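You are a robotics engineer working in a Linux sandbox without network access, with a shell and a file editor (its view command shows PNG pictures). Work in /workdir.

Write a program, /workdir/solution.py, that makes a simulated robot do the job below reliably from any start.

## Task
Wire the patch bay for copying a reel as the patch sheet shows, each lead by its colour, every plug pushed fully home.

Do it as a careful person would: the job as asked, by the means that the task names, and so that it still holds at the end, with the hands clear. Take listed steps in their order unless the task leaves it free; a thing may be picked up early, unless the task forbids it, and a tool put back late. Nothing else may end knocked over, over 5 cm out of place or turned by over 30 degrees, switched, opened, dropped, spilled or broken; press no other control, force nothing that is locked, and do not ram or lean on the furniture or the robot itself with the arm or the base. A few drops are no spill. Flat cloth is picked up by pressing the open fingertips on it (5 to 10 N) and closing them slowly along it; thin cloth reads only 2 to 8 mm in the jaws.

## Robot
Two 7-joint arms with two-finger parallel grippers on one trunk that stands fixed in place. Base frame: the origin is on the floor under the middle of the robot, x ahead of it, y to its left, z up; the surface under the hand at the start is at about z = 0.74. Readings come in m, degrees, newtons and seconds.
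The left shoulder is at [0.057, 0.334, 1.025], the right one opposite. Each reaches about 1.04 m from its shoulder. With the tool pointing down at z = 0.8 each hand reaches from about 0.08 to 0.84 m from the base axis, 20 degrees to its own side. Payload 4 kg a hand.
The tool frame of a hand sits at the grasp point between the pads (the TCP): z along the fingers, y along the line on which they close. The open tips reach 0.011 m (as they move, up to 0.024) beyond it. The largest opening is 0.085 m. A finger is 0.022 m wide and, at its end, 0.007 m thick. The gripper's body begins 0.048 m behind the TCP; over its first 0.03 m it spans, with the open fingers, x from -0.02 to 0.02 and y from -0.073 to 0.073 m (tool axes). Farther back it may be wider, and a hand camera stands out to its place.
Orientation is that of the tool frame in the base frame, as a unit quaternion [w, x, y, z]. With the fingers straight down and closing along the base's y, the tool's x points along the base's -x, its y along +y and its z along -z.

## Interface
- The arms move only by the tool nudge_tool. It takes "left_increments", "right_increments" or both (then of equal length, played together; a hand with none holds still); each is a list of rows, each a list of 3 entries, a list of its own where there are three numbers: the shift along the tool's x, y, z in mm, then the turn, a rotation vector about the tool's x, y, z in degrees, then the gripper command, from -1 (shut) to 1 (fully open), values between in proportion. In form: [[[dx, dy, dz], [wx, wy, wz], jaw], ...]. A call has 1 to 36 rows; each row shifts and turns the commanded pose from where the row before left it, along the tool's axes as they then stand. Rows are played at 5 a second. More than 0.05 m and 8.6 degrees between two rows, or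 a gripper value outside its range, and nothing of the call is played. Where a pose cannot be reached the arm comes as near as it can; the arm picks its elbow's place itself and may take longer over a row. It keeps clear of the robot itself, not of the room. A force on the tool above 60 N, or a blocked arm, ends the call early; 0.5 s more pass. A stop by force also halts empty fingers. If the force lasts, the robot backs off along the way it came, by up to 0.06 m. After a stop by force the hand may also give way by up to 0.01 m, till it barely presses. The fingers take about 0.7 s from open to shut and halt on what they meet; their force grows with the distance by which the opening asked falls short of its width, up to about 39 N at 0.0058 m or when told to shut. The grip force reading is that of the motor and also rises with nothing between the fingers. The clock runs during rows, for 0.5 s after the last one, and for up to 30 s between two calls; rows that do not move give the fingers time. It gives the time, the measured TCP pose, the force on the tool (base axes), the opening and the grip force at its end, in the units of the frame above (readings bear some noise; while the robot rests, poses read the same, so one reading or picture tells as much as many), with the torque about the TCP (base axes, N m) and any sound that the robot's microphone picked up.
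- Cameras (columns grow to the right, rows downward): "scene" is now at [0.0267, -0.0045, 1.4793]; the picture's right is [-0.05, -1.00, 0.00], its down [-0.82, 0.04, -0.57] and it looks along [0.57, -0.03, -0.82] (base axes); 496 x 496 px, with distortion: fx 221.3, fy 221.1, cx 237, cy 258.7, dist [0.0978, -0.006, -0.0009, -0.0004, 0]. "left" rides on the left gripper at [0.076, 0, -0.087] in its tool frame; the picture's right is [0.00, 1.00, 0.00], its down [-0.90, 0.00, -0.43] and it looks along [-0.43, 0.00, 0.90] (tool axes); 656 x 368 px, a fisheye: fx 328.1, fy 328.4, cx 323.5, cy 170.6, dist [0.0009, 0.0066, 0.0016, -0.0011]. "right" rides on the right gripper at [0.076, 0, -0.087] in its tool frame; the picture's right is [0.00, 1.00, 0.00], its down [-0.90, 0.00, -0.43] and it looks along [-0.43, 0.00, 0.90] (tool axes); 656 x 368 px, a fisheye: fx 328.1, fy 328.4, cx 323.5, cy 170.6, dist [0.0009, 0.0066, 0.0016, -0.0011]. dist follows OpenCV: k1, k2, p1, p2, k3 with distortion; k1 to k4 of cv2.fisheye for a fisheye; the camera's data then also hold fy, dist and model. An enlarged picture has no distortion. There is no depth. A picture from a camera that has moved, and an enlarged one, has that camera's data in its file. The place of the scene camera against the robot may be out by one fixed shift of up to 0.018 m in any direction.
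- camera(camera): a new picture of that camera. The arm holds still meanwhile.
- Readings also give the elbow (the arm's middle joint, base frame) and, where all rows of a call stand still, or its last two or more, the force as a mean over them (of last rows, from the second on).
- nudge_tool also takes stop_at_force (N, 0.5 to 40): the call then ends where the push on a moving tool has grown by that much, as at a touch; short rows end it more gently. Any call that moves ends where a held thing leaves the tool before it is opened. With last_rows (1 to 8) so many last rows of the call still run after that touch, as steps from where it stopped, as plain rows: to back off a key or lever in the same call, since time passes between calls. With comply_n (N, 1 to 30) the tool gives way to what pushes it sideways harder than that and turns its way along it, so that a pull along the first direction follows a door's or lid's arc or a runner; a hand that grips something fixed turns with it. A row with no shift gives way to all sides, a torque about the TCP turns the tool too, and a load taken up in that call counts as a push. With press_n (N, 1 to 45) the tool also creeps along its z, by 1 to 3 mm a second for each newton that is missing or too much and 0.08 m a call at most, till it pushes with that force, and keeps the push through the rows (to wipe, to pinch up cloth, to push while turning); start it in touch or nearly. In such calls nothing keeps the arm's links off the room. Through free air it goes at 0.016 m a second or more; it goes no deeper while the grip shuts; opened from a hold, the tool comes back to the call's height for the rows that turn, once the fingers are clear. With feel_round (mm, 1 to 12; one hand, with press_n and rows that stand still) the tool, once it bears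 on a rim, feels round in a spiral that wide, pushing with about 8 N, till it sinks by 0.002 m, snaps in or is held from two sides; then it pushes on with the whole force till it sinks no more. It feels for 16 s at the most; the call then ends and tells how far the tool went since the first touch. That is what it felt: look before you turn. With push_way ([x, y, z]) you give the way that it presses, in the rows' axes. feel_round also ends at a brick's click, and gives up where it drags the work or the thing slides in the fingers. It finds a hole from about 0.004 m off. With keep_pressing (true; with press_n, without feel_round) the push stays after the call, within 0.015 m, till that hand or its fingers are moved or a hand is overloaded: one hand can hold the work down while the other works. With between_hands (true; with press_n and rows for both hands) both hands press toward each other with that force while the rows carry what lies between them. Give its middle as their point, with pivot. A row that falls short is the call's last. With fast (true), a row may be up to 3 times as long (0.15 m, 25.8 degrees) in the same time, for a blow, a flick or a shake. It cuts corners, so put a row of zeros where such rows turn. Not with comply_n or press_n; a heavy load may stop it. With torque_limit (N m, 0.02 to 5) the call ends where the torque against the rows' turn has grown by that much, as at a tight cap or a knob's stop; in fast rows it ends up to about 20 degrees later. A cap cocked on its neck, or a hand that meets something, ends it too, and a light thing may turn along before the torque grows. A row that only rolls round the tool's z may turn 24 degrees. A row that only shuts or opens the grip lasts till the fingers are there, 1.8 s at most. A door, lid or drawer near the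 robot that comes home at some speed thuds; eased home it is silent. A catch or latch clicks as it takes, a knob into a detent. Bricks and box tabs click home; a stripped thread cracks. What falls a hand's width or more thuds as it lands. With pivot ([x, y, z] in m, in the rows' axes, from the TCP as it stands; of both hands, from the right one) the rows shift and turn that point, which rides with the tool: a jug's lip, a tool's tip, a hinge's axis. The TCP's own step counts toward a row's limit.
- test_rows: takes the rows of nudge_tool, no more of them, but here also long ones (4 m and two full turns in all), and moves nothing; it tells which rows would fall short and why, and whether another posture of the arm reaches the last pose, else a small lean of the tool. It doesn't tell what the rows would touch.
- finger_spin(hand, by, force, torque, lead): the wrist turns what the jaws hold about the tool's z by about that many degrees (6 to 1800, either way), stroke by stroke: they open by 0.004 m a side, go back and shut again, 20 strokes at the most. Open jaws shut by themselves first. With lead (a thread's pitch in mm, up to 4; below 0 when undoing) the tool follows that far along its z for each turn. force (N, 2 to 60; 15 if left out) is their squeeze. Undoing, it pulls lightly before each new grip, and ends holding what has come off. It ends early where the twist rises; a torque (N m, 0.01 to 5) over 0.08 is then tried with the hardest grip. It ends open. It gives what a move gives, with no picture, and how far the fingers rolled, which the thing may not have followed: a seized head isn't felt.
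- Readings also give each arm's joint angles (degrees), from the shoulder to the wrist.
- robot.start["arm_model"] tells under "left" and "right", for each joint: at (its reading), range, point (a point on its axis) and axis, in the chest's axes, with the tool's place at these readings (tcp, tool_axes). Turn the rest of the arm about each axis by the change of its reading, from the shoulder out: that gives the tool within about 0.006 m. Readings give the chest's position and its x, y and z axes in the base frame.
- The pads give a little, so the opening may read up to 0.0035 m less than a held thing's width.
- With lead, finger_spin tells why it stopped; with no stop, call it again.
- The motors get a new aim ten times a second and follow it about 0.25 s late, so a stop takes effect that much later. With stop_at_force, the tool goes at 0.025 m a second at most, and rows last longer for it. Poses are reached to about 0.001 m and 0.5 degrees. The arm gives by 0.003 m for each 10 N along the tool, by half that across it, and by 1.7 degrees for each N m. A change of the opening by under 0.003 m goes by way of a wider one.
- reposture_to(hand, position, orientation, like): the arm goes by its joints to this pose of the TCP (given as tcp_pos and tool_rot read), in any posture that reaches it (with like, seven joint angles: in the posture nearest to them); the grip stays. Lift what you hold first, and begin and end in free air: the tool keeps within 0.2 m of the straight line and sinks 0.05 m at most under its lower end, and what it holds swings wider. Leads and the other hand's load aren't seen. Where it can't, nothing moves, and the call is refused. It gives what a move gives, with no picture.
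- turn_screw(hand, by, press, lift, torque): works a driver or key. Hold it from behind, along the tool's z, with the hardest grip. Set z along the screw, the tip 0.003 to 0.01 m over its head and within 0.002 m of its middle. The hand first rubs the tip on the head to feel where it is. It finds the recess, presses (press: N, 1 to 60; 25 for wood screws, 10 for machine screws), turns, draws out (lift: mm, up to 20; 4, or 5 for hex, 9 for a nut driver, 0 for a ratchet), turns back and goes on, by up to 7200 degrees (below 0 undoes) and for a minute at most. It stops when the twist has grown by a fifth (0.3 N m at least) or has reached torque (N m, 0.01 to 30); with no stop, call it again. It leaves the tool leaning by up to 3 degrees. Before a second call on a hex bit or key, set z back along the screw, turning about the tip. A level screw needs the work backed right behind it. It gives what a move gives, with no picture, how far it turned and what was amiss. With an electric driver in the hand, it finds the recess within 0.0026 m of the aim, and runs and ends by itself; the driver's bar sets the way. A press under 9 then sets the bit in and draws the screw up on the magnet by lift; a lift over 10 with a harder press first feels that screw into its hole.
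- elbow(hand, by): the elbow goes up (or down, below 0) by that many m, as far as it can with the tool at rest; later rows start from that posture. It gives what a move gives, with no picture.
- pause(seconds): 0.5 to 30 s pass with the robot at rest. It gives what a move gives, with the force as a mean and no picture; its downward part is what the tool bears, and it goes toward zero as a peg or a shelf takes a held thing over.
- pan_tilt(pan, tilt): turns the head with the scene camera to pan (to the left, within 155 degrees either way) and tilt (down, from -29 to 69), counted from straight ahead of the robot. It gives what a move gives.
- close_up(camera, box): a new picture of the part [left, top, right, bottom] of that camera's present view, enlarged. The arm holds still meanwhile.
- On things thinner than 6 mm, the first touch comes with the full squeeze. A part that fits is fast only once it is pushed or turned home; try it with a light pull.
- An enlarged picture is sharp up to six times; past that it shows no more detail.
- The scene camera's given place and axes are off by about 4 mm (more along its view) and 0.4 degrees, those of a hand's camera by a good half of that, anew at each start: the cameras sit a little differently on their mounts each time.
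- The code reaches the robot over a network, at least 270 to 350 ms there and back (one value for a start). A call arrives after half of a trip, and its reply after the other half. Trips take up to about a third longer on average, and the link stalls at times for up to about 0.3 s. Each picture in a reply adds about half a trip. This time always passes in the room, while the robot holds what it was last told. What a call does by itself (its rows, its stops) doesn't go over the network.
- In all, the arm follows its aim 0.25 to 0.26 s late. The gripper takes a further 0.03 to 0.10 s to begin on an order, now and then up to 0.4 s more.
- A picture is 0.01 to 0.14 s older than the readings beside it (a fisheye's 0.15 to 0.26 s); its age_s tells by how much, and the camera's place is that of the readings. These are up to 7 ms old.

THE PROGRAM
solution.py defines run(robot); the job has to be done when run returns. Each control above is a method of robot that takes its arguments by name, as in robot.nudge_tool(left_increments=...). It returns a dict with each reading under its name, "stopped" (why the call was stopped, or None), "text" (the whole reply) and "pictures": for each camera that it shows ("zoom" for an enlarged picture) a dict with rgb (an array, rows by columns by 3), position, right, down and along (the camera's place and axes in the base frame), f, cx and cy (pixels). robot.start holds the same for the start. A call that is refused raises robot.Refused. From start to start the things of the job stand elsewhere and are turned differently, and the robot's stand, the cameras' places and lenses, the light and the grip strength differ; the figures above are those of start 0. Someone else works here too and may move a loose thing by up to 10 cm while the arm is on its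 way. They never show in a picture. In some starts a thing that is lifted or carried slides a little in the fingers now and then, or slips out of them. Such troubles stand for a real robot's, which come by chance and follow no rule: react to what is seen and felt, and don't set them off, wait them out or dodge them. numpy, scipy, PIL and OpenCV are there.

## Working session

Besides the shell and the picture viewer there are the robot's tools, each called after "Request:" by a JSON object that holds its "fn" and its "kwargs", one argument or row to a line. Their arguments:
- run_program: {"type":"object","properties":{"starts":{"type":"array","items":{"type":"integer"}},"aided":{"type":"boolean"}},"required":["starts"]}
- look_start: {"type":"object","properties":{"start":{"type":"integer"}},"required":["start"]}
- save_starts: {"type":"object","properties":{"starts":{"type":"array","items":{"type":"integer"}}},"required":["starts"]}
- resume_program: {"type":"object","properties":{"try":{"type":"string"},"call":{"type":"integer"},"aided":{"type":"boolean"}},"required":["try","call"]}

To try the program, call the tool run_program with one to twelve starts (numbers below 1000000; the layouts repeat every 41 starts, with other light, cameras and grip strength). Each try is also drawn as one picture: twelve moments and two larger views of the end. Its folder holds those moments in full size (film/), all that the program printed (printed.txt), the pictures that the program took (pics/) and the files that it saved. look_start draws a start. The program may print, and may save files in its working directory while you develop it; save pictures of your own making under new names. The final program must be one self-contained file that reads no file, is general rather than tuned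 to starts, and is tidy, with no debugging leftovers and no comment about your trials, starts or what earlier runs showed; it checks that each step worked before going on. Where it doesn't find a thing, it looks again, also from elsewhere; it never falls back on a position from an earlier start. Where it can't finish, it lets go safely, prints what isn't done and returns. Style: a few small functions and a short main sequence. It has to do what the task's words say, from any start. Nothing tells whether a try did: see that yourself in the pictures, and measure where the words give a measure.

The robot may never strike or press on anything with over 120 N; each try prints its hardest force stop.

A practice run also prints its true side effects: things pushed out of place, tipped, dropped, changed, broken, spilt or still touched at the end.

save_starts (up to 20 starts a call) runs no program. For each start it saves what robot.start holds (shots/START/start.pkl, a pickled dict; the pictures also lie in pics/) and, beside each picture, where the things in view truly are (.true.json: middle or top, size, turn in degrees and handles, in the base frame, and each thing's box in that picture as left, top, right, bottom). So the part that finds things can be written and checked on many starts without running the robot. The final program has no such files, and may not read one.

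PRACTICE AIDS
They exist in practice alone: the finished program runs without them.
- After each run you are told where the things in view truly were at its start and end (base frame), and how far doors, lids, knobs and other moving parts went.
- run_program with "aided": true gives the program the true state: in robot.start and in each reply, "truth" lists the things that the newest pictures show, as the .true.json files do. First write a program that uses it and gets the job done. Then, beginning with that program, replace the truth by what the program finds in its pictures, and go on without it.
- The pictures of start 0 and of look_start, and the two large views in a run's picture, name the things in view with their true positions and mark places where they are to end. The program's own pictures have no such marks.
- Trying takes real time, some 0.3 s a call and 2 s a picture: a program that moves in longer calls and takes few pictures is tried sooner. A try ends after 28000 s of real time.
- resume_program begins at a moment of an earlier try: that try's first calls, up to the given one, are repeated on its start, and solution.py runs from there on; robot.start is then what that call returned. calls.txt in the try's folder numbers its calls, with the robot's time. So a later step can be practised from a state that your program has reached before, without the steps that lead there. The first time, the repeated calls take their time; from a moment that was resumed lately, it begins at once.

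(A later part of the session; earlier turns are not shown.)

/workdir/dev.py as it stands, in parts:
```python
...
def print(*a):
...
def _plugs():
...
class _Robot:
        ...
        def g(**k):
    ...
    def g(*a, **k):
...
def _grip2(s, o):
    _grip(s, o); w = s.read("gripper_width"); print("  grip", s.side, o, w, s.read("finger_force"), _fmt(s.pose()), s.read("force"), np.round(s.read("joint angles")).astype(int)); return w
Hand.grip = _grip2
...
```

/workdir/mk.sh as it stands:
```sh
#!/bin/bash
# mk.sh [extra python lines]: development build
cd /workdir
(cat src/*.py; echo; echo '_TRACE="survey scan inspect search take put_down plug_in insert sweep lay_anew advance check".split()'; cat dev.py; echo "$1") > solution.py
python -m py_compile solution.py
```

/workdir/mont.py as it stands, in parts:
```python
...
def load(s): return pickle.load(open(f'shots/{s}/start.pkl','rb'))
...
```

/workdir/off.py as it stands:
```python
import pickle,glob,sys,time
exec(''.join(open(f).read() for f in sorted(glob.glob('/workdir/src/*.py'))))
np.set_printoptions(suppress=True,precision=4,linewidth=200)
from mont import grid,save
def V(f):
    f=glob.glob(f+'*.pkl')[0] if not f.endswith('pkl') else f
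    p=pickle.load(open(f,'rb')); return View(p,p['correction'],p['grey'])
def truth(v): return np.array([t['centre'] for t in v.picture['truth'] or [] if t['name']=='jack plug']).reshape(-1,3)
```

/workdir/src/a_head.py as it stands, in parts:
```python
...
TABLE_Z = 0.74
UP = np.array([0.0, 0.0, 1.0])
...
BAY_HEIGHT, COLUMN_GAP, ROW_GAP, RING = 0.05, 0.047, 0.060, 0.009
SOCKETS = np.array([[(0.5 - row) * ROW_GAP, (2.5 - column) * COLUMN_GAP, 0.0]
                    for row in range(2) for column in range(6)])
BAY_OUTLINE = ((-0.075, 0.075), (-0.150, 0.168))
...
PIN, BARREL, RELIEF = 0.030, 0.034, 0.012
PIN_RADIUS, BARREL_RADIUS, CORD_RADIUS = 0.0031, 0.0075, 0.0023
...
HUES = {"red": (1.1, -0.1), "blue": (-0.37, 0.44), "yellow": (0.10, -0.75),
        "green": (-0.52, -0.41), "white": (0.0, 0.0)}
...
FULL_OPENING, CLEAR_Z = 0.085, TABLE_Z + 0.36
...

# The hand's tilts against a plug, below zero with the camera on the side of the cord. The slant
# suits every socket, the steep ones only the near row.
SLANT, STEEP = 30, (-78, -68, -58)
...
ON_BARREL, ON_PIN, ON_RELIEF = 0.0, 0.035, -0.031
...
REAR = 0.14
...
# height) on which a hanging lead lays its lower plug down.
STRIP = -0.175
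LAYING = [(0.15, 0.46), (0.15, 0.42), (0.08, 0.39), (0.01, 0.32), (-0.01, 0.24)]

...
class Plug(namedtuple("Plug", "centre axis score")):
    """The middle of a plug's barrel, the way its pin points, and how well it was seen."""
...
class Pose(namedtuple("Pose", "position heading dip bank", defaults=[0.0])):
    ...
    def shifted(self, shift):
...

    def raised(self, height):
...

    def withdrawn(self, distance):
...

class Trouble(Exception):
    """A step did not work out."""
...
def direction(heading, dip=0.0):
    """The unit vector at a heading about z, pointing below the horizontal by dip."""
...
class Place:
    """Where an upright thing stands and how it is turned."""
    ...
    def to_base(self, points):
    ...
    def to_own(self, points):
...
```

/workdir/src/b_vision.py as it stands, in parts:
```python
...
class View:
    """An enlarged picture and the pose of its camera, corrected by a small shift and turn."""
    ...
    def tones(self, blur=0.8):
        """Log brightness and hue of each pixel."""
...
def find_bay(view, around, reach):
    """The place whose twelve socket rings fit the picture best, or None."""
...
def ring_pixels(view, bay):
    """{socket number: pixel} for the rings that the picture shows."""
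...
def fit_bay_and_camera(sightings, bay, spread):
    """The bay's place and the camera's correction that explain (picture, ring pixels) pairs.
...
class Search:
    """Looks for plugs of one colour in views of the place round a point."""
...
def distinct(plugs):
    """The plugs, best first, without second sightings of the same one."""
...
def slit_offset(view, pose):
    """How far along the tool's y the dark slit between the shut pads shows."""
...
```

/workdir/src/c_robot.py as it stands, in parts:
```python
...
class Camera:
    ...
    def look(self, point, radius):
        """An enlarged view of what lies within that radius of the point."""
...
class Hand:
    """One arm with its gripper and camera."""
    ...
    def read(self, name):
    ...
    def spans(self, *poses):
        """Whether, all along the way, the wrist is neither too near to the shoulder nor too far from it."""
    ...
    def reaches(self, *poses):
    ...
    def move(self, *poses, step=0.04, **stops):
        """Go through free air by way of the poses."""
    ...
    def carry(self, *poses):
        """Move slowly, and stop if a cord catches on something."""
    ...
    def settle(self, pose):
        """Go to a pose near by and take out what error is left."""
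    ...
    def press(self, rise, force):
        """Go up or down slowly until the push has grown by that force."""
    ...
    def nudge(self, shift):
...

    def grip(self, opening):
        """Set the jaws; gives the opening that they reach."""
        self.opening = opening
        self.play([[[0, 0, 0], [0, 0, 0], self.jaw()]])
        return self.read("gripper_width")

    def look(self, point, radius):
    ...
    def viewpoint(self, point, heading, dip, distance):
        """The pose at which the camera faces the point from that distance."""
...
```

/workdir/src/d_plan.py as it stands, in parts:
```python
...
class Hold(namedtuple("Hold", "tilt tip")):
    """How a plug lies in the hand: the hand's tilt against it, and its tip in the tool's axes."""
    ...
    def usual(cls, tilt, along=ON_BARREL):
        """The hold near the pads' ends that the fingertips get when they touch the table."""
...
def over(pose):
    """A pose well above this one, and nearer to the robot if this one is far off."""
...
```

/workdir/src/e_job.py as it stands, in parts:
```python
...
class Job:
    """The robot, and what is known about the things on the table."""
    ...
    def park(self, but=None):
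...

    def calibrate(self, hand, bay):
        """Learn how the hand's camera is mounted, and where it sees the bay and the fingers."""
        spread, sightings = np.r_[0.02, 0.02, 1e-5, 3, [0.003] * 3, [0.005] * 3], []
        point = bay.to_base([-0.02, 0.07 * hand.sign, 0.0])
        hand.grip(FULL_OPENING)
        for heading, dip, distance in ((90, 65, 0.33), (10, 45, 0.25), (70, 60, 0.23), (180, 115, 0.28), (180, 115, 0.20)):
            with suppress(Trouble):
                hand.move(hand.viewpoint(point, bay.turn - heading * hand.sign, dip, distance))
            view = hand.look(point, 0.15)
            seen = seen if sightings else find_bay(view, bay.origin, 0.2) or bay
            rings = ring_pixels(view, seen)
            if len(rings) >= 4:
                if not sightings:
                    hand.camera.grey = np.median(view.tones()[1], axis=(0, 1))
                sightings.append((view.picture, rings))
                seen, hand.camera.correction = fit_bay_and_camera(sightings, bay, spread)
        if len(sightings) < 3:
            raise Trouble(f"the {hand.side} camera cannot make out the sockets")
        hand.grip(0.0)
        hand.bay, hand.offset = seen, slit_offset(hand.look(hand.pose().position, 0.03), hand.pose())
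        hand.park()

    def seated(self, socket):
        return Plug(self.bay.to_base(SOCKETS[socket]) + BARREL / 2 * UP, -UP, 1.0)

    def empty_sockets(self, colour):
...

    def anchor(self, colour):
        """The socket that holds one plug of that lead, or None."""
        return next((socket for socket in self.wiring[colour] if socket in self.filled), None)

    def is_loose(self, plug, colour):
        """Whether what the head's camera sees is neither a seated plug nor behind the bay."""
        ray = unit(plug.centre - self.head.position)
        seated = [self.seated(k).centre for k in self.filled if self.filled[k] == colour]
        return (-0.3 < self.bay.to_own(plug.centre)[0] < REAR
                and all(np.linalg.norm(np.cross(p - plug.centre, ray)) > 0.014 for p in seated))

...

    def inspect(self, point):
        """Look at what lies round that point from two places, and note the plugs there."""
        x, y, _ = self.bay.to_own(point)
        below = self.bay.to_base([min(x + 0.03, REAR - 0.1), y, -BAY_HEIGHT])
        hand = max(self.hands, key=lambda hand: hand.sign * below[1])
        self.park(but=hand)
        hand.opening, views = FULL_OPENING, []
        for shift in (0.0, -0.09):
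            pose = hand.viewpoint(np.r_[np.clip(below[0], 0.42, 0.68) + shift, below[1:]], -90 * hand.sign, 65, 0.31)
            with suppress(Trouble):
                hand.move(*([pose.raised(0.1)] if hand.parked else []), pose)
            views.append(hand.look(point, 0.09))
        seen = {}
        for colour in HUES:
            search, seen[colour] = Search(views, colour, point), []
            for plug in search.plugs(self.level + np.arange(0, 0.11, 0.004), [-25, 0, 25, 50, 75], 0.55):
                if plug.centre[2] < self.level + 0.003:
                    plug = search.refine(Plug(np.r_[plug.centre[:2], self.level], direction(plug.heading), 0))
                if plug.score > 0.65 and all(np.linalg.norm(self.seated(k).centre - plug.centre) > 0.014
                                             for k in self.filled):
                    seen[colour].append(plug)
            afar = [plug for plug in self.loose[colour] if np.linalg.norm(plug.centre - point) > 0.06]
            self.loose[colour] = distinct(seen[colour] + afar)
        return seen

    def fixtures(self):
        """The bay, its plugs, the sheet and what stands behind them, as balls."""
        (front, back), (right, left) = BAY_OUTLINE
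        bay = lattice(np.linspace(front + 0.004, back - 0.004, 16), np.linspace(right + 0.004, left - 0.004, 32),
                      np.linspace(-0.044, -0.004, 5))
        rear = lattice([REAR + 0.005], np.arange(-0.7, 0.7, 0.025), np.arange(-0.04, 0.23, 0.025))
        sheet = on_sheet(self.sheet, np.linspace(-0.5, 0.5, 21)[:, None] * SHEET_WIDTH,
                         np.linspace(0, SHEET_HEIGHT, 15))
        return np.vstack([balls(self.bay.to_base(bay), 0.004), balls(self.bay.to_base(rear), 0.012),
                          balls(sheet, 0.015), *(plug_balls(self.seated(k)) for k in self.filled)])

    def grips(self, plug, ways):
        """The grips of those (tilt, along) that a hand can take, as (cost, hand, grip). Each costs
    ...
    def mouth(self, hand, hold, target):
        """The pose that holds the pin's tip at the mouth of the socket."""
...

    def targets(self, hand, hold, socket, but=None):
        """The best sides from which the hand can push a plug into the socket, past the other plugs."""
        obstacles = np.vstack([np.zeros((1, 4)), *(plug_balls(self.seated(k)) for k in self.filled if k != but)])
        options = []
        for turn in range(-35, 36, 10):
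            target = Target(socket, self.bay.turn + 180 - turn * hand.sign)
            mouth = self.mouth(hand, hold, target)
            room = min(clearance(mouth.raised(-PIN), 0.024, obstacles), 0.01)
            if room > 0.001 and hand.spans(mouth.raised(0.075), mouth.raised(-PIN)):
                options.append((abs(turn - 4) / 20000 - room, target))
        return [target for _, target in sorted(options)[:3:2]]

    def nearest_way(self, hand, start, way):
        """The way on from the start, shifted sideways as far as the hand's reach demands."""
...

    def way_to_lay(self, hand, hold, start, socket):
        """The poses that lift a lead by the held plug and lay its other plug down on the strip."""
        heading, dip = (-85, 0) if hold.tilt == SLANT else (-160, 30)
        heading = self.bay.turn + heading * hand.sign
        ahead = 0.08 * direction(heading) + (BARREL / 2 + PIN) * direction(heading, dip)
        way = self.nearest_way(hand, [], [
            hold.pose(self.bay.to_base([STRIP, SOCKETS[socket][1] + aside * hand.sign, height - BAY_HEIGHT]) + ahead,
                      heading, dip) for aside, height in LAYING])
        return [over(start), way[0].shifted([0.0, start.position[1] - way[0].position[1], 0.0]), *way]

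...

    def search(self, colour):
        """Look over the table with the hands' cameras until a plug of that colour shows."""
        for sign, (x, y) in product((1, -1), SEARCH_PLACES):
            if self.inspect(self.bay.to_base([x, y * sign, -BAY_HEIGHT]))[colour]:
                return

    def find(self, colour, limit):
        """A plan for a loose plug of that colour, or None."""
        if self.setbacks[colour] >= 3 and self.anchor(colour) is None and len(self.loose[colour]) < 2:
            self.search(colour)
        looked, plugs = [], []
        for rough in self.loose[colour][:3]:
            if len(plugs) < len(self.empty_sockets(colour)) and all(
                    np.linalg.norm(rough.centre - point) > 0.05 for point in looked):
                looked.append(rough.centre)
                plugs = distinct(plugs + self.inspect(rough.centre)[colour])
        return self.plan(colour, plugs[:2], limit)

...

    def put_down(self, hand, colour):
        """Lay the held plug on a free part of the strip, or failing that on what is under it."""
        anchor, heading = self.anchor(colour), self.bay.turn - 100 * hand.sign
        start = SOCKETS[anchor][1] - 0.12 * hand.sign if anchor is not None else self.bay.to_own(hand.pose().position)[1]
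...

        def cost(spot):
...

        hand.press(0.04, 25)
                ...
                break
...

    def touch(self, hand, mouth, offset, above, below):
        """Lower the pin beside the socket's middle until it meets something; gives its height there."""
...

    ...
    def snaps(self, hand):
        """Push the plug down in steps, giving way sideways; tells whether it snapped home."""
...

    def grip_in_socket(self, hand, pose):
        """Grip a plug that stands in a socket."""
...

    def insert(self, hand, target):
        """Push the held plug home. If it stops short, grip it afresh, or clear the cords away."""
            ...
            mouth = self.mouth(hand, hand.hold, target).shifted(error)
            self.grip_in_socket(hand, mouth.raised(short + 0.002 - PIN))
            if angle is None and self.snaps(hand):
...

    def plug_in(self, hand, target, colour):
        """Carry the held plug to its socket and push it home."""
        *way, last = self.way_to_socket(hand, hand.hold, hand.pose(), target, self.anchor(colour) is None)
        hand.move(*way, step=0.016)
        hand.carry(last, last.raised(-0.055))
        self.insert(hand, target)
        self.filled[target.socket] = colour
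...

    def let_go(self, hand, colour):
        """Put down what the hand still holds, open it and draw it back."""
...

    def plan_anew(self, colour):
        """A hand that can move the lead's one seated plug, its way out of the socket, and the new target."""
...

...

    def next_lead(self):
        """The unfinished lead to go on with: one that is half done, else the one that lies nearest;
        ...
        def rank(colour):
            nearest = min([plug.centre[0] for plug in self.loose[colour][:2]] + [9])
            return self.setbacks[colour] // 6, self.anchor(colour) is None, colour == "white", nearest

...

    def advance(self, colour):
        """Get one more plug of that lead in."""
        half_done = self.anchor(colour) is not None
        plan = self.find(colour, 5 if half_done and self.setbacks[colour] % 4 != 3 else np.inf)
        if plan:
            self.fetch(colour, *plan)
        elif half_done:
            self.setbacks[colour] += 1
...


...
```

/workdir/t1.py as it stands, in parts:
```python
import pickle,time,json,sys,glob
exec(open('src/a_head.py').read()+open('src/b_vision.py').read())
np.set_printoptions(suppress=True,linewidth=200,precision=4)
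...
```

```bash
cd /workdir && cp -r src old23 && python - <<'E'
p='src/e_job.py'; s=open(p).read()
def rep(a,b,n=1):
    global s
    assert s.count(a)==n,(s.count(a),a)
    s=s.replace(a,b)
def between(a,b,new):
    global s
    i=s.index(a); j=s.index(b,i); s=s[:i]+new+s[j:]

between('    def calibrate(self','    def seated(self','''    def calibrate(self, hand, bay):
        """Learn how the hand's camera is mounted, and where it sees the bay and the fingers."""
        spread, sightings = np.r_[0.02, 0.02, 1e-5, 3, [0.003] * 3, [0.005] * 3], []
        point = bay.to_base([-0.02, 0.07 * hand.sign, 0.0])
        hand.grip(FULL_OPENING)
        for heading, dip, distance in CALIBRATION_VIEWS:
            with suppress(Trouble):
                hand.move(hand.viewpoint(point, bay.turn - heading * hand.sign, dip, distance))
            view = hand.look(point, 0.15) if sightings else hand.look(bay.origin, 0.19)
            if not sightings:
                seen, hand.camera.grey = find_bay(view, bay.origin, 0.2) or bay, np.median(view.tones()[1], axis=(0, 1))
            rings = ring_pixels(view, seen)
            shows_both_ends = {0, 5} <= {socket % 6 for socket in rings}
            if len(rings) >= 4 and (sightings or shows_both_ends):
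                sightings.append((view.picture, rings))
                seen, hand.camera.correction = fit_bay_and_camera(sightings, bay, spread)
        if len(sightings) < 2:
            raise Trouble(f"the {hand.side} camera cannot make out the sockets")
        hand.grip(0.0)
        hand.bay, hand.offset = seen, slit_offset(hand.look(hand.pose().position, 0.03), hand.pose())
        hand.park()

''')
between('    def anchor(self','    def is_loose','''    def half_done(self, colour):
        return len(self.empty_sockets(colour)) == 1

''')
between('    def inspect(self','    def fixtures','''    def rested(self, plug):
        """The plug as it must lie at its height: flat, or propped on its tip if it seems to be."""
        rise = plug.centre[2] - self.level
        if rise < 0.003:
            return Plug(plug.centre - rise * UP, direction(plug.heading), plug.score)
        dip = np.degrees(np.arcsin(min((rise + BARREL_RADIUS - PIN_RADIUS) / (BARREL / 2 + PIN), 1.0)))
        return plug._replace(axis=direction(plug.heading, dip)) if abs(dip - plug.dip) < 18 else plug

    def inspect(self, point):
        """Look at what lies round that point from two places, and note the plugs there."""
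        x, y, _ = self.bay.to_own(point)
        below = self.bay.to_base([min(x + 0.03, REAR - 0.1), y, -BAY_HEIGHT])
        hand = max(self.hands, key=lambda hand: hand.sign * below[1])
        self.park(but=hand)
        hand.opening, views = FULL_OPENING, []
        for shift in (0.0, -0.09):
            aim = np.r_[np.clip(below[0], 0.42, 0.68) + shift, below[1] + 0.015 * hand.sign, below[2]]
            pose = hand.viewpoint(aim, -90 * hand.sign, 65, 0.31)
            with suppress(Trouble):
                hand.move(*([pose.raised(0.1)] if hand.parked else []), pose)
            views.append(hand.look(point, 0.09))
        seen = {}
        for colour in HUES:
            search = Search(views, colour, point)
            plugs = search.plugs(self.level + np.arange(0, 0.11, 0.004), [-25, 0, 25, 50, 75], 0.55)
            seen[colour] = [plug for plug in map(search.refine, map(self.rested, plugs)) if plug.score > 0.65 and all(
                np.linalg.norm((self.seated(k).centre - plug.centre)[:2]) > 0.012 for k in self.filled)]
            afar = [plug for plug in self.loose[colour] if np.linalg.norm(plug.centre - point) > 0.06]
            self.loose[colour] = distinct(seen[colour] + afar)
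        return seen

''')
between('    def way_to_lay(self','    def search(self','''    def way_to_lay(self, hand, hold, start, y):
        """The poses that lift a lead by the held plug and lay its other plug down on the strip,
        to the hand's side of that y of the bay."""
        heading, dip = (-85, 0) if hold.tilt == SLANT else (-160, 30)
        heading = self.bay.turn + heading * hand.sign
        ahead = 0.08 * direction(heading) + (BARREL / 2 + PIN) * direction(heading, dip)
        way = self.nearest_way(hand, [], [
            hold.pose(self.bay.to_base([STRIP, y + aside * hand.sign, height - BAY_HEIGHT]) + ahead, heading, dip)
            for aside, height in LAYING])
        return [over(start), way[0].shifted([0.0, start.position[1] - way[0].position[1], 0.0]), *way]

    def way_to_socket(self, hand, hold, start, target):
        """The poses that stand the held plug upright over its socket; on the way to the far row
        the lead's other plug is laid down."""
        y = SOCKETS[target.socket][1]
        way = self.way_to_lay(hand, hold, start, y) if target.socket < 6 else [start.raised(0.1)]
        front = hold.pose(self.bay.to_base([STRIP + 0.03, y, 0.09]), target.heading, 90 if hold.tilt == SLANT else 40)
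        return way + self.nearest_way(hand, way[-1:], [front]) + [self.mouth(hand, hold, target).raised(0.075)]

    def options(self, colour, plugs):
        """What a hand might do with one of the plugs, as (cost, hand, grip, socket); with no
        socket, the plug is only moved to a better place."""
        tilts = (*STEEP, SLANT) if self.half_done(colour) else (SLANT,)
        for plug in plugs:
            for cost, hand, grip in self.grips(plug, [(tilt, ON_BARREL) for tilt in tilts]):
                if cost < 20:
                    yield cost, hand, grip, self.empty_sockets(colour)[0]
            upright = np.clip(80 - plug.dip, 50, 110)
            ways = [(SLANT, ON_BARREL), *product((upright, -upright), (ON_BARREL, ON_PIN, ON_RELIEF))]
            for cost, hand, grip in self.grips(plug, ways):
                yield cost + 6, hand, grip, None

    def plan(self, colour, plugs, limit):
        """The cheapest (hand, grip, target) under the limit that the arm can carry out, or None."""
        options = sorted(self.options(colour, plugs), key=lambda option: option[0])
        print("  options", [f"{c:.1f} {h.side[0]} t{g.tilt:.0f} a{g.along} b{g.bank} {k}" for c, h, g, k in options[:8]])
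        for cost, hand, grip, socket in options:
            way = [over(grip.pose), grip.pose]
            targets = [None] if socket is None else self.targets(hand, grip.hold, socket)
            if cost < limit and targets and hand.reaches(*way):
                for target in targets:
                    if target is None or hand.reaches(*way, *self.way_to_socket(hand, grip.hold, grip.pose, target),
                                                      self.mouth(hand, grip.hold, target).raised(-PIN)):
                        return hand, grip, target
        return None

''')
rep('''        if self.setbacks[colour] >= 3 and self.anchor(colour) is None and len(self.loose[colour]) < 2:''','''        wanted = len(self.empty_sockets(colour))
        if self.setbacks[colour] >= 3 and wanted == 2 and len(self.loose[colour]) < 2:''')
rep('''            if len(plugs) < len(self.empty_sockets(colour)) and all(
                    np.linalg.norm(rough.centre - point) > 0.05 for point in looked):''','''            if len(plugs) < wanted and all(np.linalg.norm(rough.centre - point) > 0.05 for point in looked):''')
rep('plugs[:2], limit)','plugs[:wanted], limit)')
between('    def put_down(self','    def touch(self','''    def spots(self, hand, colour):
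        """Where on the strip the held plug may be laid, best first: within reach of the lead's
        seated plug, or where the whole lead can be stretched out."""
        if self.half_done(colour):
            foot = np.array([BAY_OUTLINE[0][0], SOCKETS[self.wiring[colour][0]][1], -BAY_HEIGHT])
            side = np.sign(self.bay.to_own(hand.pose().position)[1] - foot[1])
            headings = np.outer([side, -side], [120, 130, 112, 140]).ravel()
            places = [(foot + 0.21 * direction(heading), heading) for heading in headings]
        else:
            places = [([STRIP + x, y * hand.sign, -BAY_HEIGHT], -85 * hand.sign)
                      for x in (0.01, -0.015) for y in (-0.12, -0.06, -0.18, 0.0, 0.06)]
        others = [plug.centre for other in HUES if other != colour for plug in self.loose[other][:2]] + [np.zeros(3)]
        spots = []
        for rank, (tip, heading) in enumerate(places):
            axis = direction(self.bay.turn + heading)
            centre = self.bay.to_base(tip) - (BARREL / 2 + PIN) * axis
            spots.append(Plug(centre, axis, min(np.linalg.norm(others - centre, axis=1).min(), 0.08) - 0.003 * rank))
        return sorted(spots, key=lambda spot: -spot.score)

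    def put_down(self, hand, colour):
        """Lay the held plug on a free part of the strip, or failing that on what is under it."""
        hand.press(0.04, 25)
        for spot in self.spots(hand, colour):
            y = self.bay.to_own(spot.tip)[1] + 0.2 * hand.sign
            way = [over(hand.pose())] if self.half_done(colour) else self.way_to_lay(hand, hand.hold, hand.pose(), y)
            down = hand.hold.pose(spot.tip + 0.03 * UP, spot.heading, 10)
            last = [down.shifted(-0.04 * spot.axis).raised(0.07), down]
            if hand.reaches(*way, *last):
                with suppress(Trouble):
                    hand.carry(way[0])
                    hand.move(*way, step=0.016)
                    hand.carry(*last)
                break
        hand.press(TABLE_Z + 0.01 - hand.height(), 3)

''')
between('    def grip_in_socket(self','    def insert(self','''    def grip_in_socket(self, hand, pose, widest):
        """Grip a plug that stands in a socket."""
        hand.settle(pose)
        if not 0.012 < hand.grip(0.0) < widest:
            hand.grip(0.026)
            raise Trouble("the plug in the socket cannot be gripped cleanly")

''')
rep('mouth.raised(short + 0.002 - PIN))','mouth.raised(short + 0.002 - PIN), 0.021)')
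rep('''        *way, last = self.way_to_socket(hand, hand.hold, hand.pose(), target, self.anchor(colour) is None)
        hand.move(*way, step=0.016)
        hand.carry(last, last.raised(-0.055))
''','''        *way, last = self.way_to_socket(hand, hand.hold, hand.pose(), target)
        hand.move(*way, step=0.016)
        hand.carry(last)
        hand.lift_elbow()
        hand.carry(last.raised(-0.055))
''')
between('    def plan_anew(self','    def next_lead(self','''    def plan_anew(self, socket, turn_about):
        """A hand that can draw the plug out of that far socket, its way out, and its target."""
        hold = Hold.usual(SLANT)
        hands = sorted(self.hands, key=lambda hand: -hand.sign * self.seated(socket).centre[1], reverse=turn_about)
        for hand in hands:
            for target in self.targets(hand, hold, socket):
                home = self.mouth(hand, hold, target).raised(-PIN)
                out = [home, *self.way_to_socket(hand, hold, home, target)[:-4:-1]]
                if hand.reaches(home.withdrawn(0.08).raised(0.1), *out, *self.way_to_socket(hand, hold, out[-1], target)):
                    return hand, out, target
        raise Trouble(f"no hand reaches socket {socket}")

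    def draw_out(self, hand, home):
        """Pull the gripped plug out of its socket; if it jams, push it home again."""
        for _ in range(3):
            hand.press(home.position[2] + PIN + 0.01 - hand.height(), 30)
            if hand.height() > home.position[2] + PIN:
                return
            hand.nudge(np.r_[0.00015 * np.array(hand.read("force")[:2]), 0.002])
        self.snaps(hand)
        hand.grip(0.026)
        raise Trouble("the plug jams in its socket")

    def lay_anew(self, colour):
        """Draw out the one plug of a lead that is in, lay the lead out, and plug it in again."""
        self.park()
        hand, (home, *out), target = self.plan_anew(self.wiring[colour][0], self.setbacks[colour] % 3 == 2)
        hand.opening, hand.hold = 0.022, Hold.usual(SLANT)
        try:
            hand.move(home.withdrawn(0.08).raised(0.1), home.withdrawn(0.08))
            hand.carry(home)
            self.grip_in_socket(hand, home, 0.0158)
            self.draw_out(hand, home)
            del self.filled[target.socket]
            hand.carry(*out, *self.way_to_lay(hand, hand.hold, out[-1], SOCKETS[target.socket][1])[:2])
            self.plug_in(hand, target, colour)
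        finally:
            self.let_go(hand, colour)

''')
rep('''    def targets(self, hand, hold, socket, but=None):''','''    def targets(self, hand, hold, socket):''')
rep('for k in self.filled if k != but)','for k in self.filled if k != socket)')
rep('self.anchor(colour) is None, colour == "white"','not self.half_done(colour), colour == "white"')
rep('''        half_done = self.anchor(colour) is not None
        plan = self.find(colour, 5 if half_done and self.setbacks[colour] % 4 != 3 else np.inf)''','''        plan = self.find(colour, 12 if self.half_done(colour) and self.setbacks[colour] % 4 != 3 else np.inf)''')
rep('elif half_done:','elif self.half_done(colour):')
open(p,'w').write(s)

p='src/c_robot.py'; s=open(p).read()
rep('''    def grip(self, opening):''','''    def lift_elbow(self):
        """Bring a low elbow up and away from the robot's mast."""
        rise = CLEAR_Z - self.read("elbow")[2]
        if rise > 0.02:
            with suppress(self.robot.Refused):
                self.reading = self.robot.elbow(hand=self.side, by=float(rise))

    def grip(self, opening):''')
open(p,'w').write(s)
p='src/a_head.py'; s=open(p).read()
rep('''# The hand's tilts against''','''# The hand's headings, dips and distances for its first looks at the bay.
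CALIBRATION_VIEWS = [(10, 45, 0.27), (90, 65, 0.31), (70, 60, 0.23), (180, 115, 0.28), (180, 115, 0.20)]

# The hand's tilts against''')
rep('''STRIP = -0.175
LAYING = [(0.15, 0.46), (0.15, 0.42), (0.08, 0.39), (0.01, 0.32), (-0.01, 0.24)]''','''STRIP = -0.185
LAYING = [(0.13, 0.485), (0.13, 0.42), (0.07, 0.39), (0.01, 0.32), (-0.01, 0.24)]''')
open(p,'w').write(s)
E
grep -n anchor src/*.py
python - <<'E'
import sys; sys.path.insert(0,'/workdir')
import os; os.chdir('/workdir')
from off import *
for s in (1,8,25,27,36):
    fs=sorted(glob.glob(f'runs/023_start{s}/*survey_l.pkl'))
    print(s,[np.round(np.median(View(pickle.load(open(f,'rb'))).tones()[1],axis=(0,1)),3).tolist() for f in fs[:3]])
E
```

```text
1 [[0.018, -0.112], [0.02, -0.114], [0.019, -0.109]]
8 [[-0.048, -0.098], [-0.046, -0.098], [-0.047, -0.093]]
25 [[0.011, -0.097], [0.015, -0.099], [0.012, -0.095]]
27 [[0.021, -0.131], [0.027, -0.135], [0.023, -0.129]]
36 [[0.039, -0.134], [0.043, -0.136], [0.04, -0.129]]
```

```bash
cd /workdir && cat >> dev.py <<'E'
_move3 = Hand.move
def _move4(s, *p, **k):
    if not (_S.get("lay") and k.get("step") == 0.016 and len(p) > 5): return _move3(s, *p, **k)
    for part in (p[:3], p[3:4], p[4:7]):
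        _move3(s, *part, **k); s.robot.camera(camera="scene"); T = _plugs()
        hang = s.pose().position - 0.08 * direction(s.pose().heading)
        T = T[np.argsort(np.linalg.norm((T - hang)[:, :2], axis=1))[:3]]
        print("  LAY", s.side[0], np.round(1000 * s.bay.to_own(hang)).astype(int), np.round(1000 * s.bay.to_own(T)).astype(int).tolist())
    if p[7:]: _move3(s, *p[7:], **k)
Hand.move = _move4
_le = Hand.lift_elbow
def _le2(s):
    a = s.read("elbow"); p = s.pose().position; _le(s)
    if a[2] < 1.08: print("  elbow", a, s.read("elbow"), np.round(1000 * (s.pose().position - p), 1), np.round(s.read("joint angles")).astype(int))
Hand.lift_elbow = _le2
E
sed -i 's/print("  grip", s.side, o, w, s.read("finger_force"), _fmt(s.pose()), s.read("force"), /print("  grip", s.side, o, w, s.read("finger_force"), _fmt(s.pose()), s.read("force"), s.read("elbow"), /' dev.py
cat > t10.py <<'E'
# offline dry run of the planner with a fake robot
from off import *
import builtins
class FH(Hand):
    def __init__(s,side):
        s.side,s.sign,s.offset,s.opening=side,1 if side=='left' else -1,0,0.03
    def reaches(s,*p): return s.spans(*p)
    def pose(s): return s.p
    def press(s,*a): pass
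    def carry(s,*p): s.p=p[-1]
    def move(s,*p,**k): s.p=p[-1]
import off; off.print=lambda *a:None
for bx,by in ((0.555,0.059),(0.555,-0.141),(0.705,0.059),(0.705,-0.141)):
    j=Job.__new__(Job); j.hands=[FH('left'),FH('right')]; j.bay=Place(bx,by,0.79,0); j.sheet=Place(bx+0.11,by-0.27,0.74,-5); j.level=0.7475
    for h in j.hands: h.bay=j.bay
    j.wiring=dict(red=(0,10),blue=(2,8),yellow=(3,11),green=(4,6),white=(5,7)); j.filled={}; j.misses=[]; j.setbacks=dict.fromkeys(HUES,0); j.loose={c:[] for c in HUES}
    out=[]
    f=lambda p: p and f"{p[0].side[0]} t{p[1].tilt:.0f} a{p[1].along} b{p[1].bank} {p[2] and (p[2].socket,round(p[2].heading))}"
    def move(p,c):
        h=p[0]; h.p=p[1].pose; h.hold=p[1].hold; j.put_down(h,c); return j.bay.to_own(h.p.position).round(2)
    for c,(x,y,h) in dict(yellow=(-.17,.14,-118),blue=(-.17,-.14,129),red=(-.07,.27,-90),green=(.047,-.27,124),white=(.047,.24,-70)).items():
        p=j.plan(c,[Plug(j.bay.to_base([x,y,-0.0425]),direction(h),0.98)],np.inf)
        s=f"{c}: {f(p)}"; hand=p[0]
        if not p[2]:
            at=move(p,c); s+=f" put{at}"
            p=j.plan(c,[Plug(j.bay.to_base([at[0],at[1],-0.0425]),direction(-85*hand.sign),0.98),Plug(j.bay.to_base([-.17,at[1]+.3*hand.sign,-0.0425]),direction(90*hand.sign),0.98)],np.inf); s+=' > '+str(f(p)); hand=p[0]
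        j.filled[p[2].socket]=c
        y=SOCKETS[p[2].socket][1]
        p=j.plan(c,[Plug(j.bay.to_base([-.105,y+.2*hand.sign,-0.0425]),direction(110*hand.sign),0.98)],12); s+=' > '+str(f(p))
        if p and not p[2]: s+=f" put{move(p,c)-[0,y,0]}"
        s+=' anew '+j.plan_anew(j.wiring[c][0],False)[0].side
        for k in j.wiring[c]: j.filled[k]=c
        out.append(s)
    builtins.print(bx,by,*out,sep='\n   ')
E
python t10.py 2>&1 | grep -v options
```

```text
0.555
   0.059
   yellow: l t30 a0.0 b0 (3, 175) > l t80 a0.035 b0 None put[-0.17    0.1735  0.    ] anew left
   blue: r t30 a0.0 b-7 (2, 175) > r t-78 a0.0 b0 (8, 185) anew left
   red: l t30 a0.0 b0 (0, 175) > l t-78 a0.0 b0 (10, 175) anew left
   green: r t80 a0.035 b0 None put[-0.18  0.11  0.  ] > l t30 a0.0 b0 (4, 185) > l t80 a0.035 b-7 None put[-0.17    0.1705  0.    ] anew right
   white: l t30 a0.0 b0 (5, 175) > l t80 a0.035 b-7 None put[-0.17    0.1675  0.    ] anew right
0.555
   -0.141
   yellow: l t30 a0.0 b0 (3, 175) > l t80 a0.035 b0 None put[-0.17    0.1735  0.    ] anew right
   blue: r t30 a0.0 b-7 (2, 175) > r t-78 a0.0 b0 (8, 165) anew right
   red: l t30 a0.0 b0 (0, 175) > l t-78 a0.0 b0 (10, 175) anew right
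   green: r t80 a0.035 b0 None put[-0.18  0.11  0.  ] > l t30 a0.0 b0 (4, 185) > r t80 a0.035 b-7 None put[-0.17    0.1705  0.    ] anew right
   white: l t30 a0.0 b0 (5, 175) > r t80 a0.035 b-7 None put[-0.17    0.1675  0.    ] anew right
0.705
   0.059
   yellow: l t30 a0.0 b0 (3, 175) > l t80 a0.035 b0 None put[-0.17    0.1735  0.    ] anew left
   blue: r t30 a0.0 b-7 (2, 175) > r t-78 a0.0 b0 (8, 185) anew left
   red: l t30 a0.0 b0 (0, 175) > l t-78 a0.0 b0 (10, 175) anew left
   green: r t80 a0.035 b0 None put[-0.18  0.11  0.  ] > l t30 a0.0 b0 (4, 185) > l t80 a0.035 b-7 None put[-0.17    0.1705  0.    ] anew right
   white: l t30 a0.0 b0 (5, 175) > l t80 a0.035 b-7 None put[-0.17    0.1675  0.    ] anew right
0.705
   -0.141
   yellow: l t30 a0.0 b0 (3, 175) > l t80 a0.035 b0 None put[-0.17    0.1735  0.    ] anew right
   blue: r t30 a0.0 b-7 (2, 175) > r t-78 a0.0 b0 (8, 185) anew right
   red: l t30 a0.0 b0 (0, 175) > l t-78 a0.0 b0 (10, 175) anew right
   green: r t80 a0.035 b0 None put[-0.18  0.11  0.  ] > r t30 a0.0 b0 (4, 185) > r t-78 a0.0 b0 (6, 185) anew right
   white: l t30 a0.0 b0 None put[-0.18 -0.06  0.  ] > r t30 a0.0 b0 (5, 175) > r t-78 a0.0 b0 (7, 185) anew right
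```

```bash
cd /workdir && ./mk.sh '_S["limit"]=1100; _S["lay"]=1'
```

```text
(no output)
```

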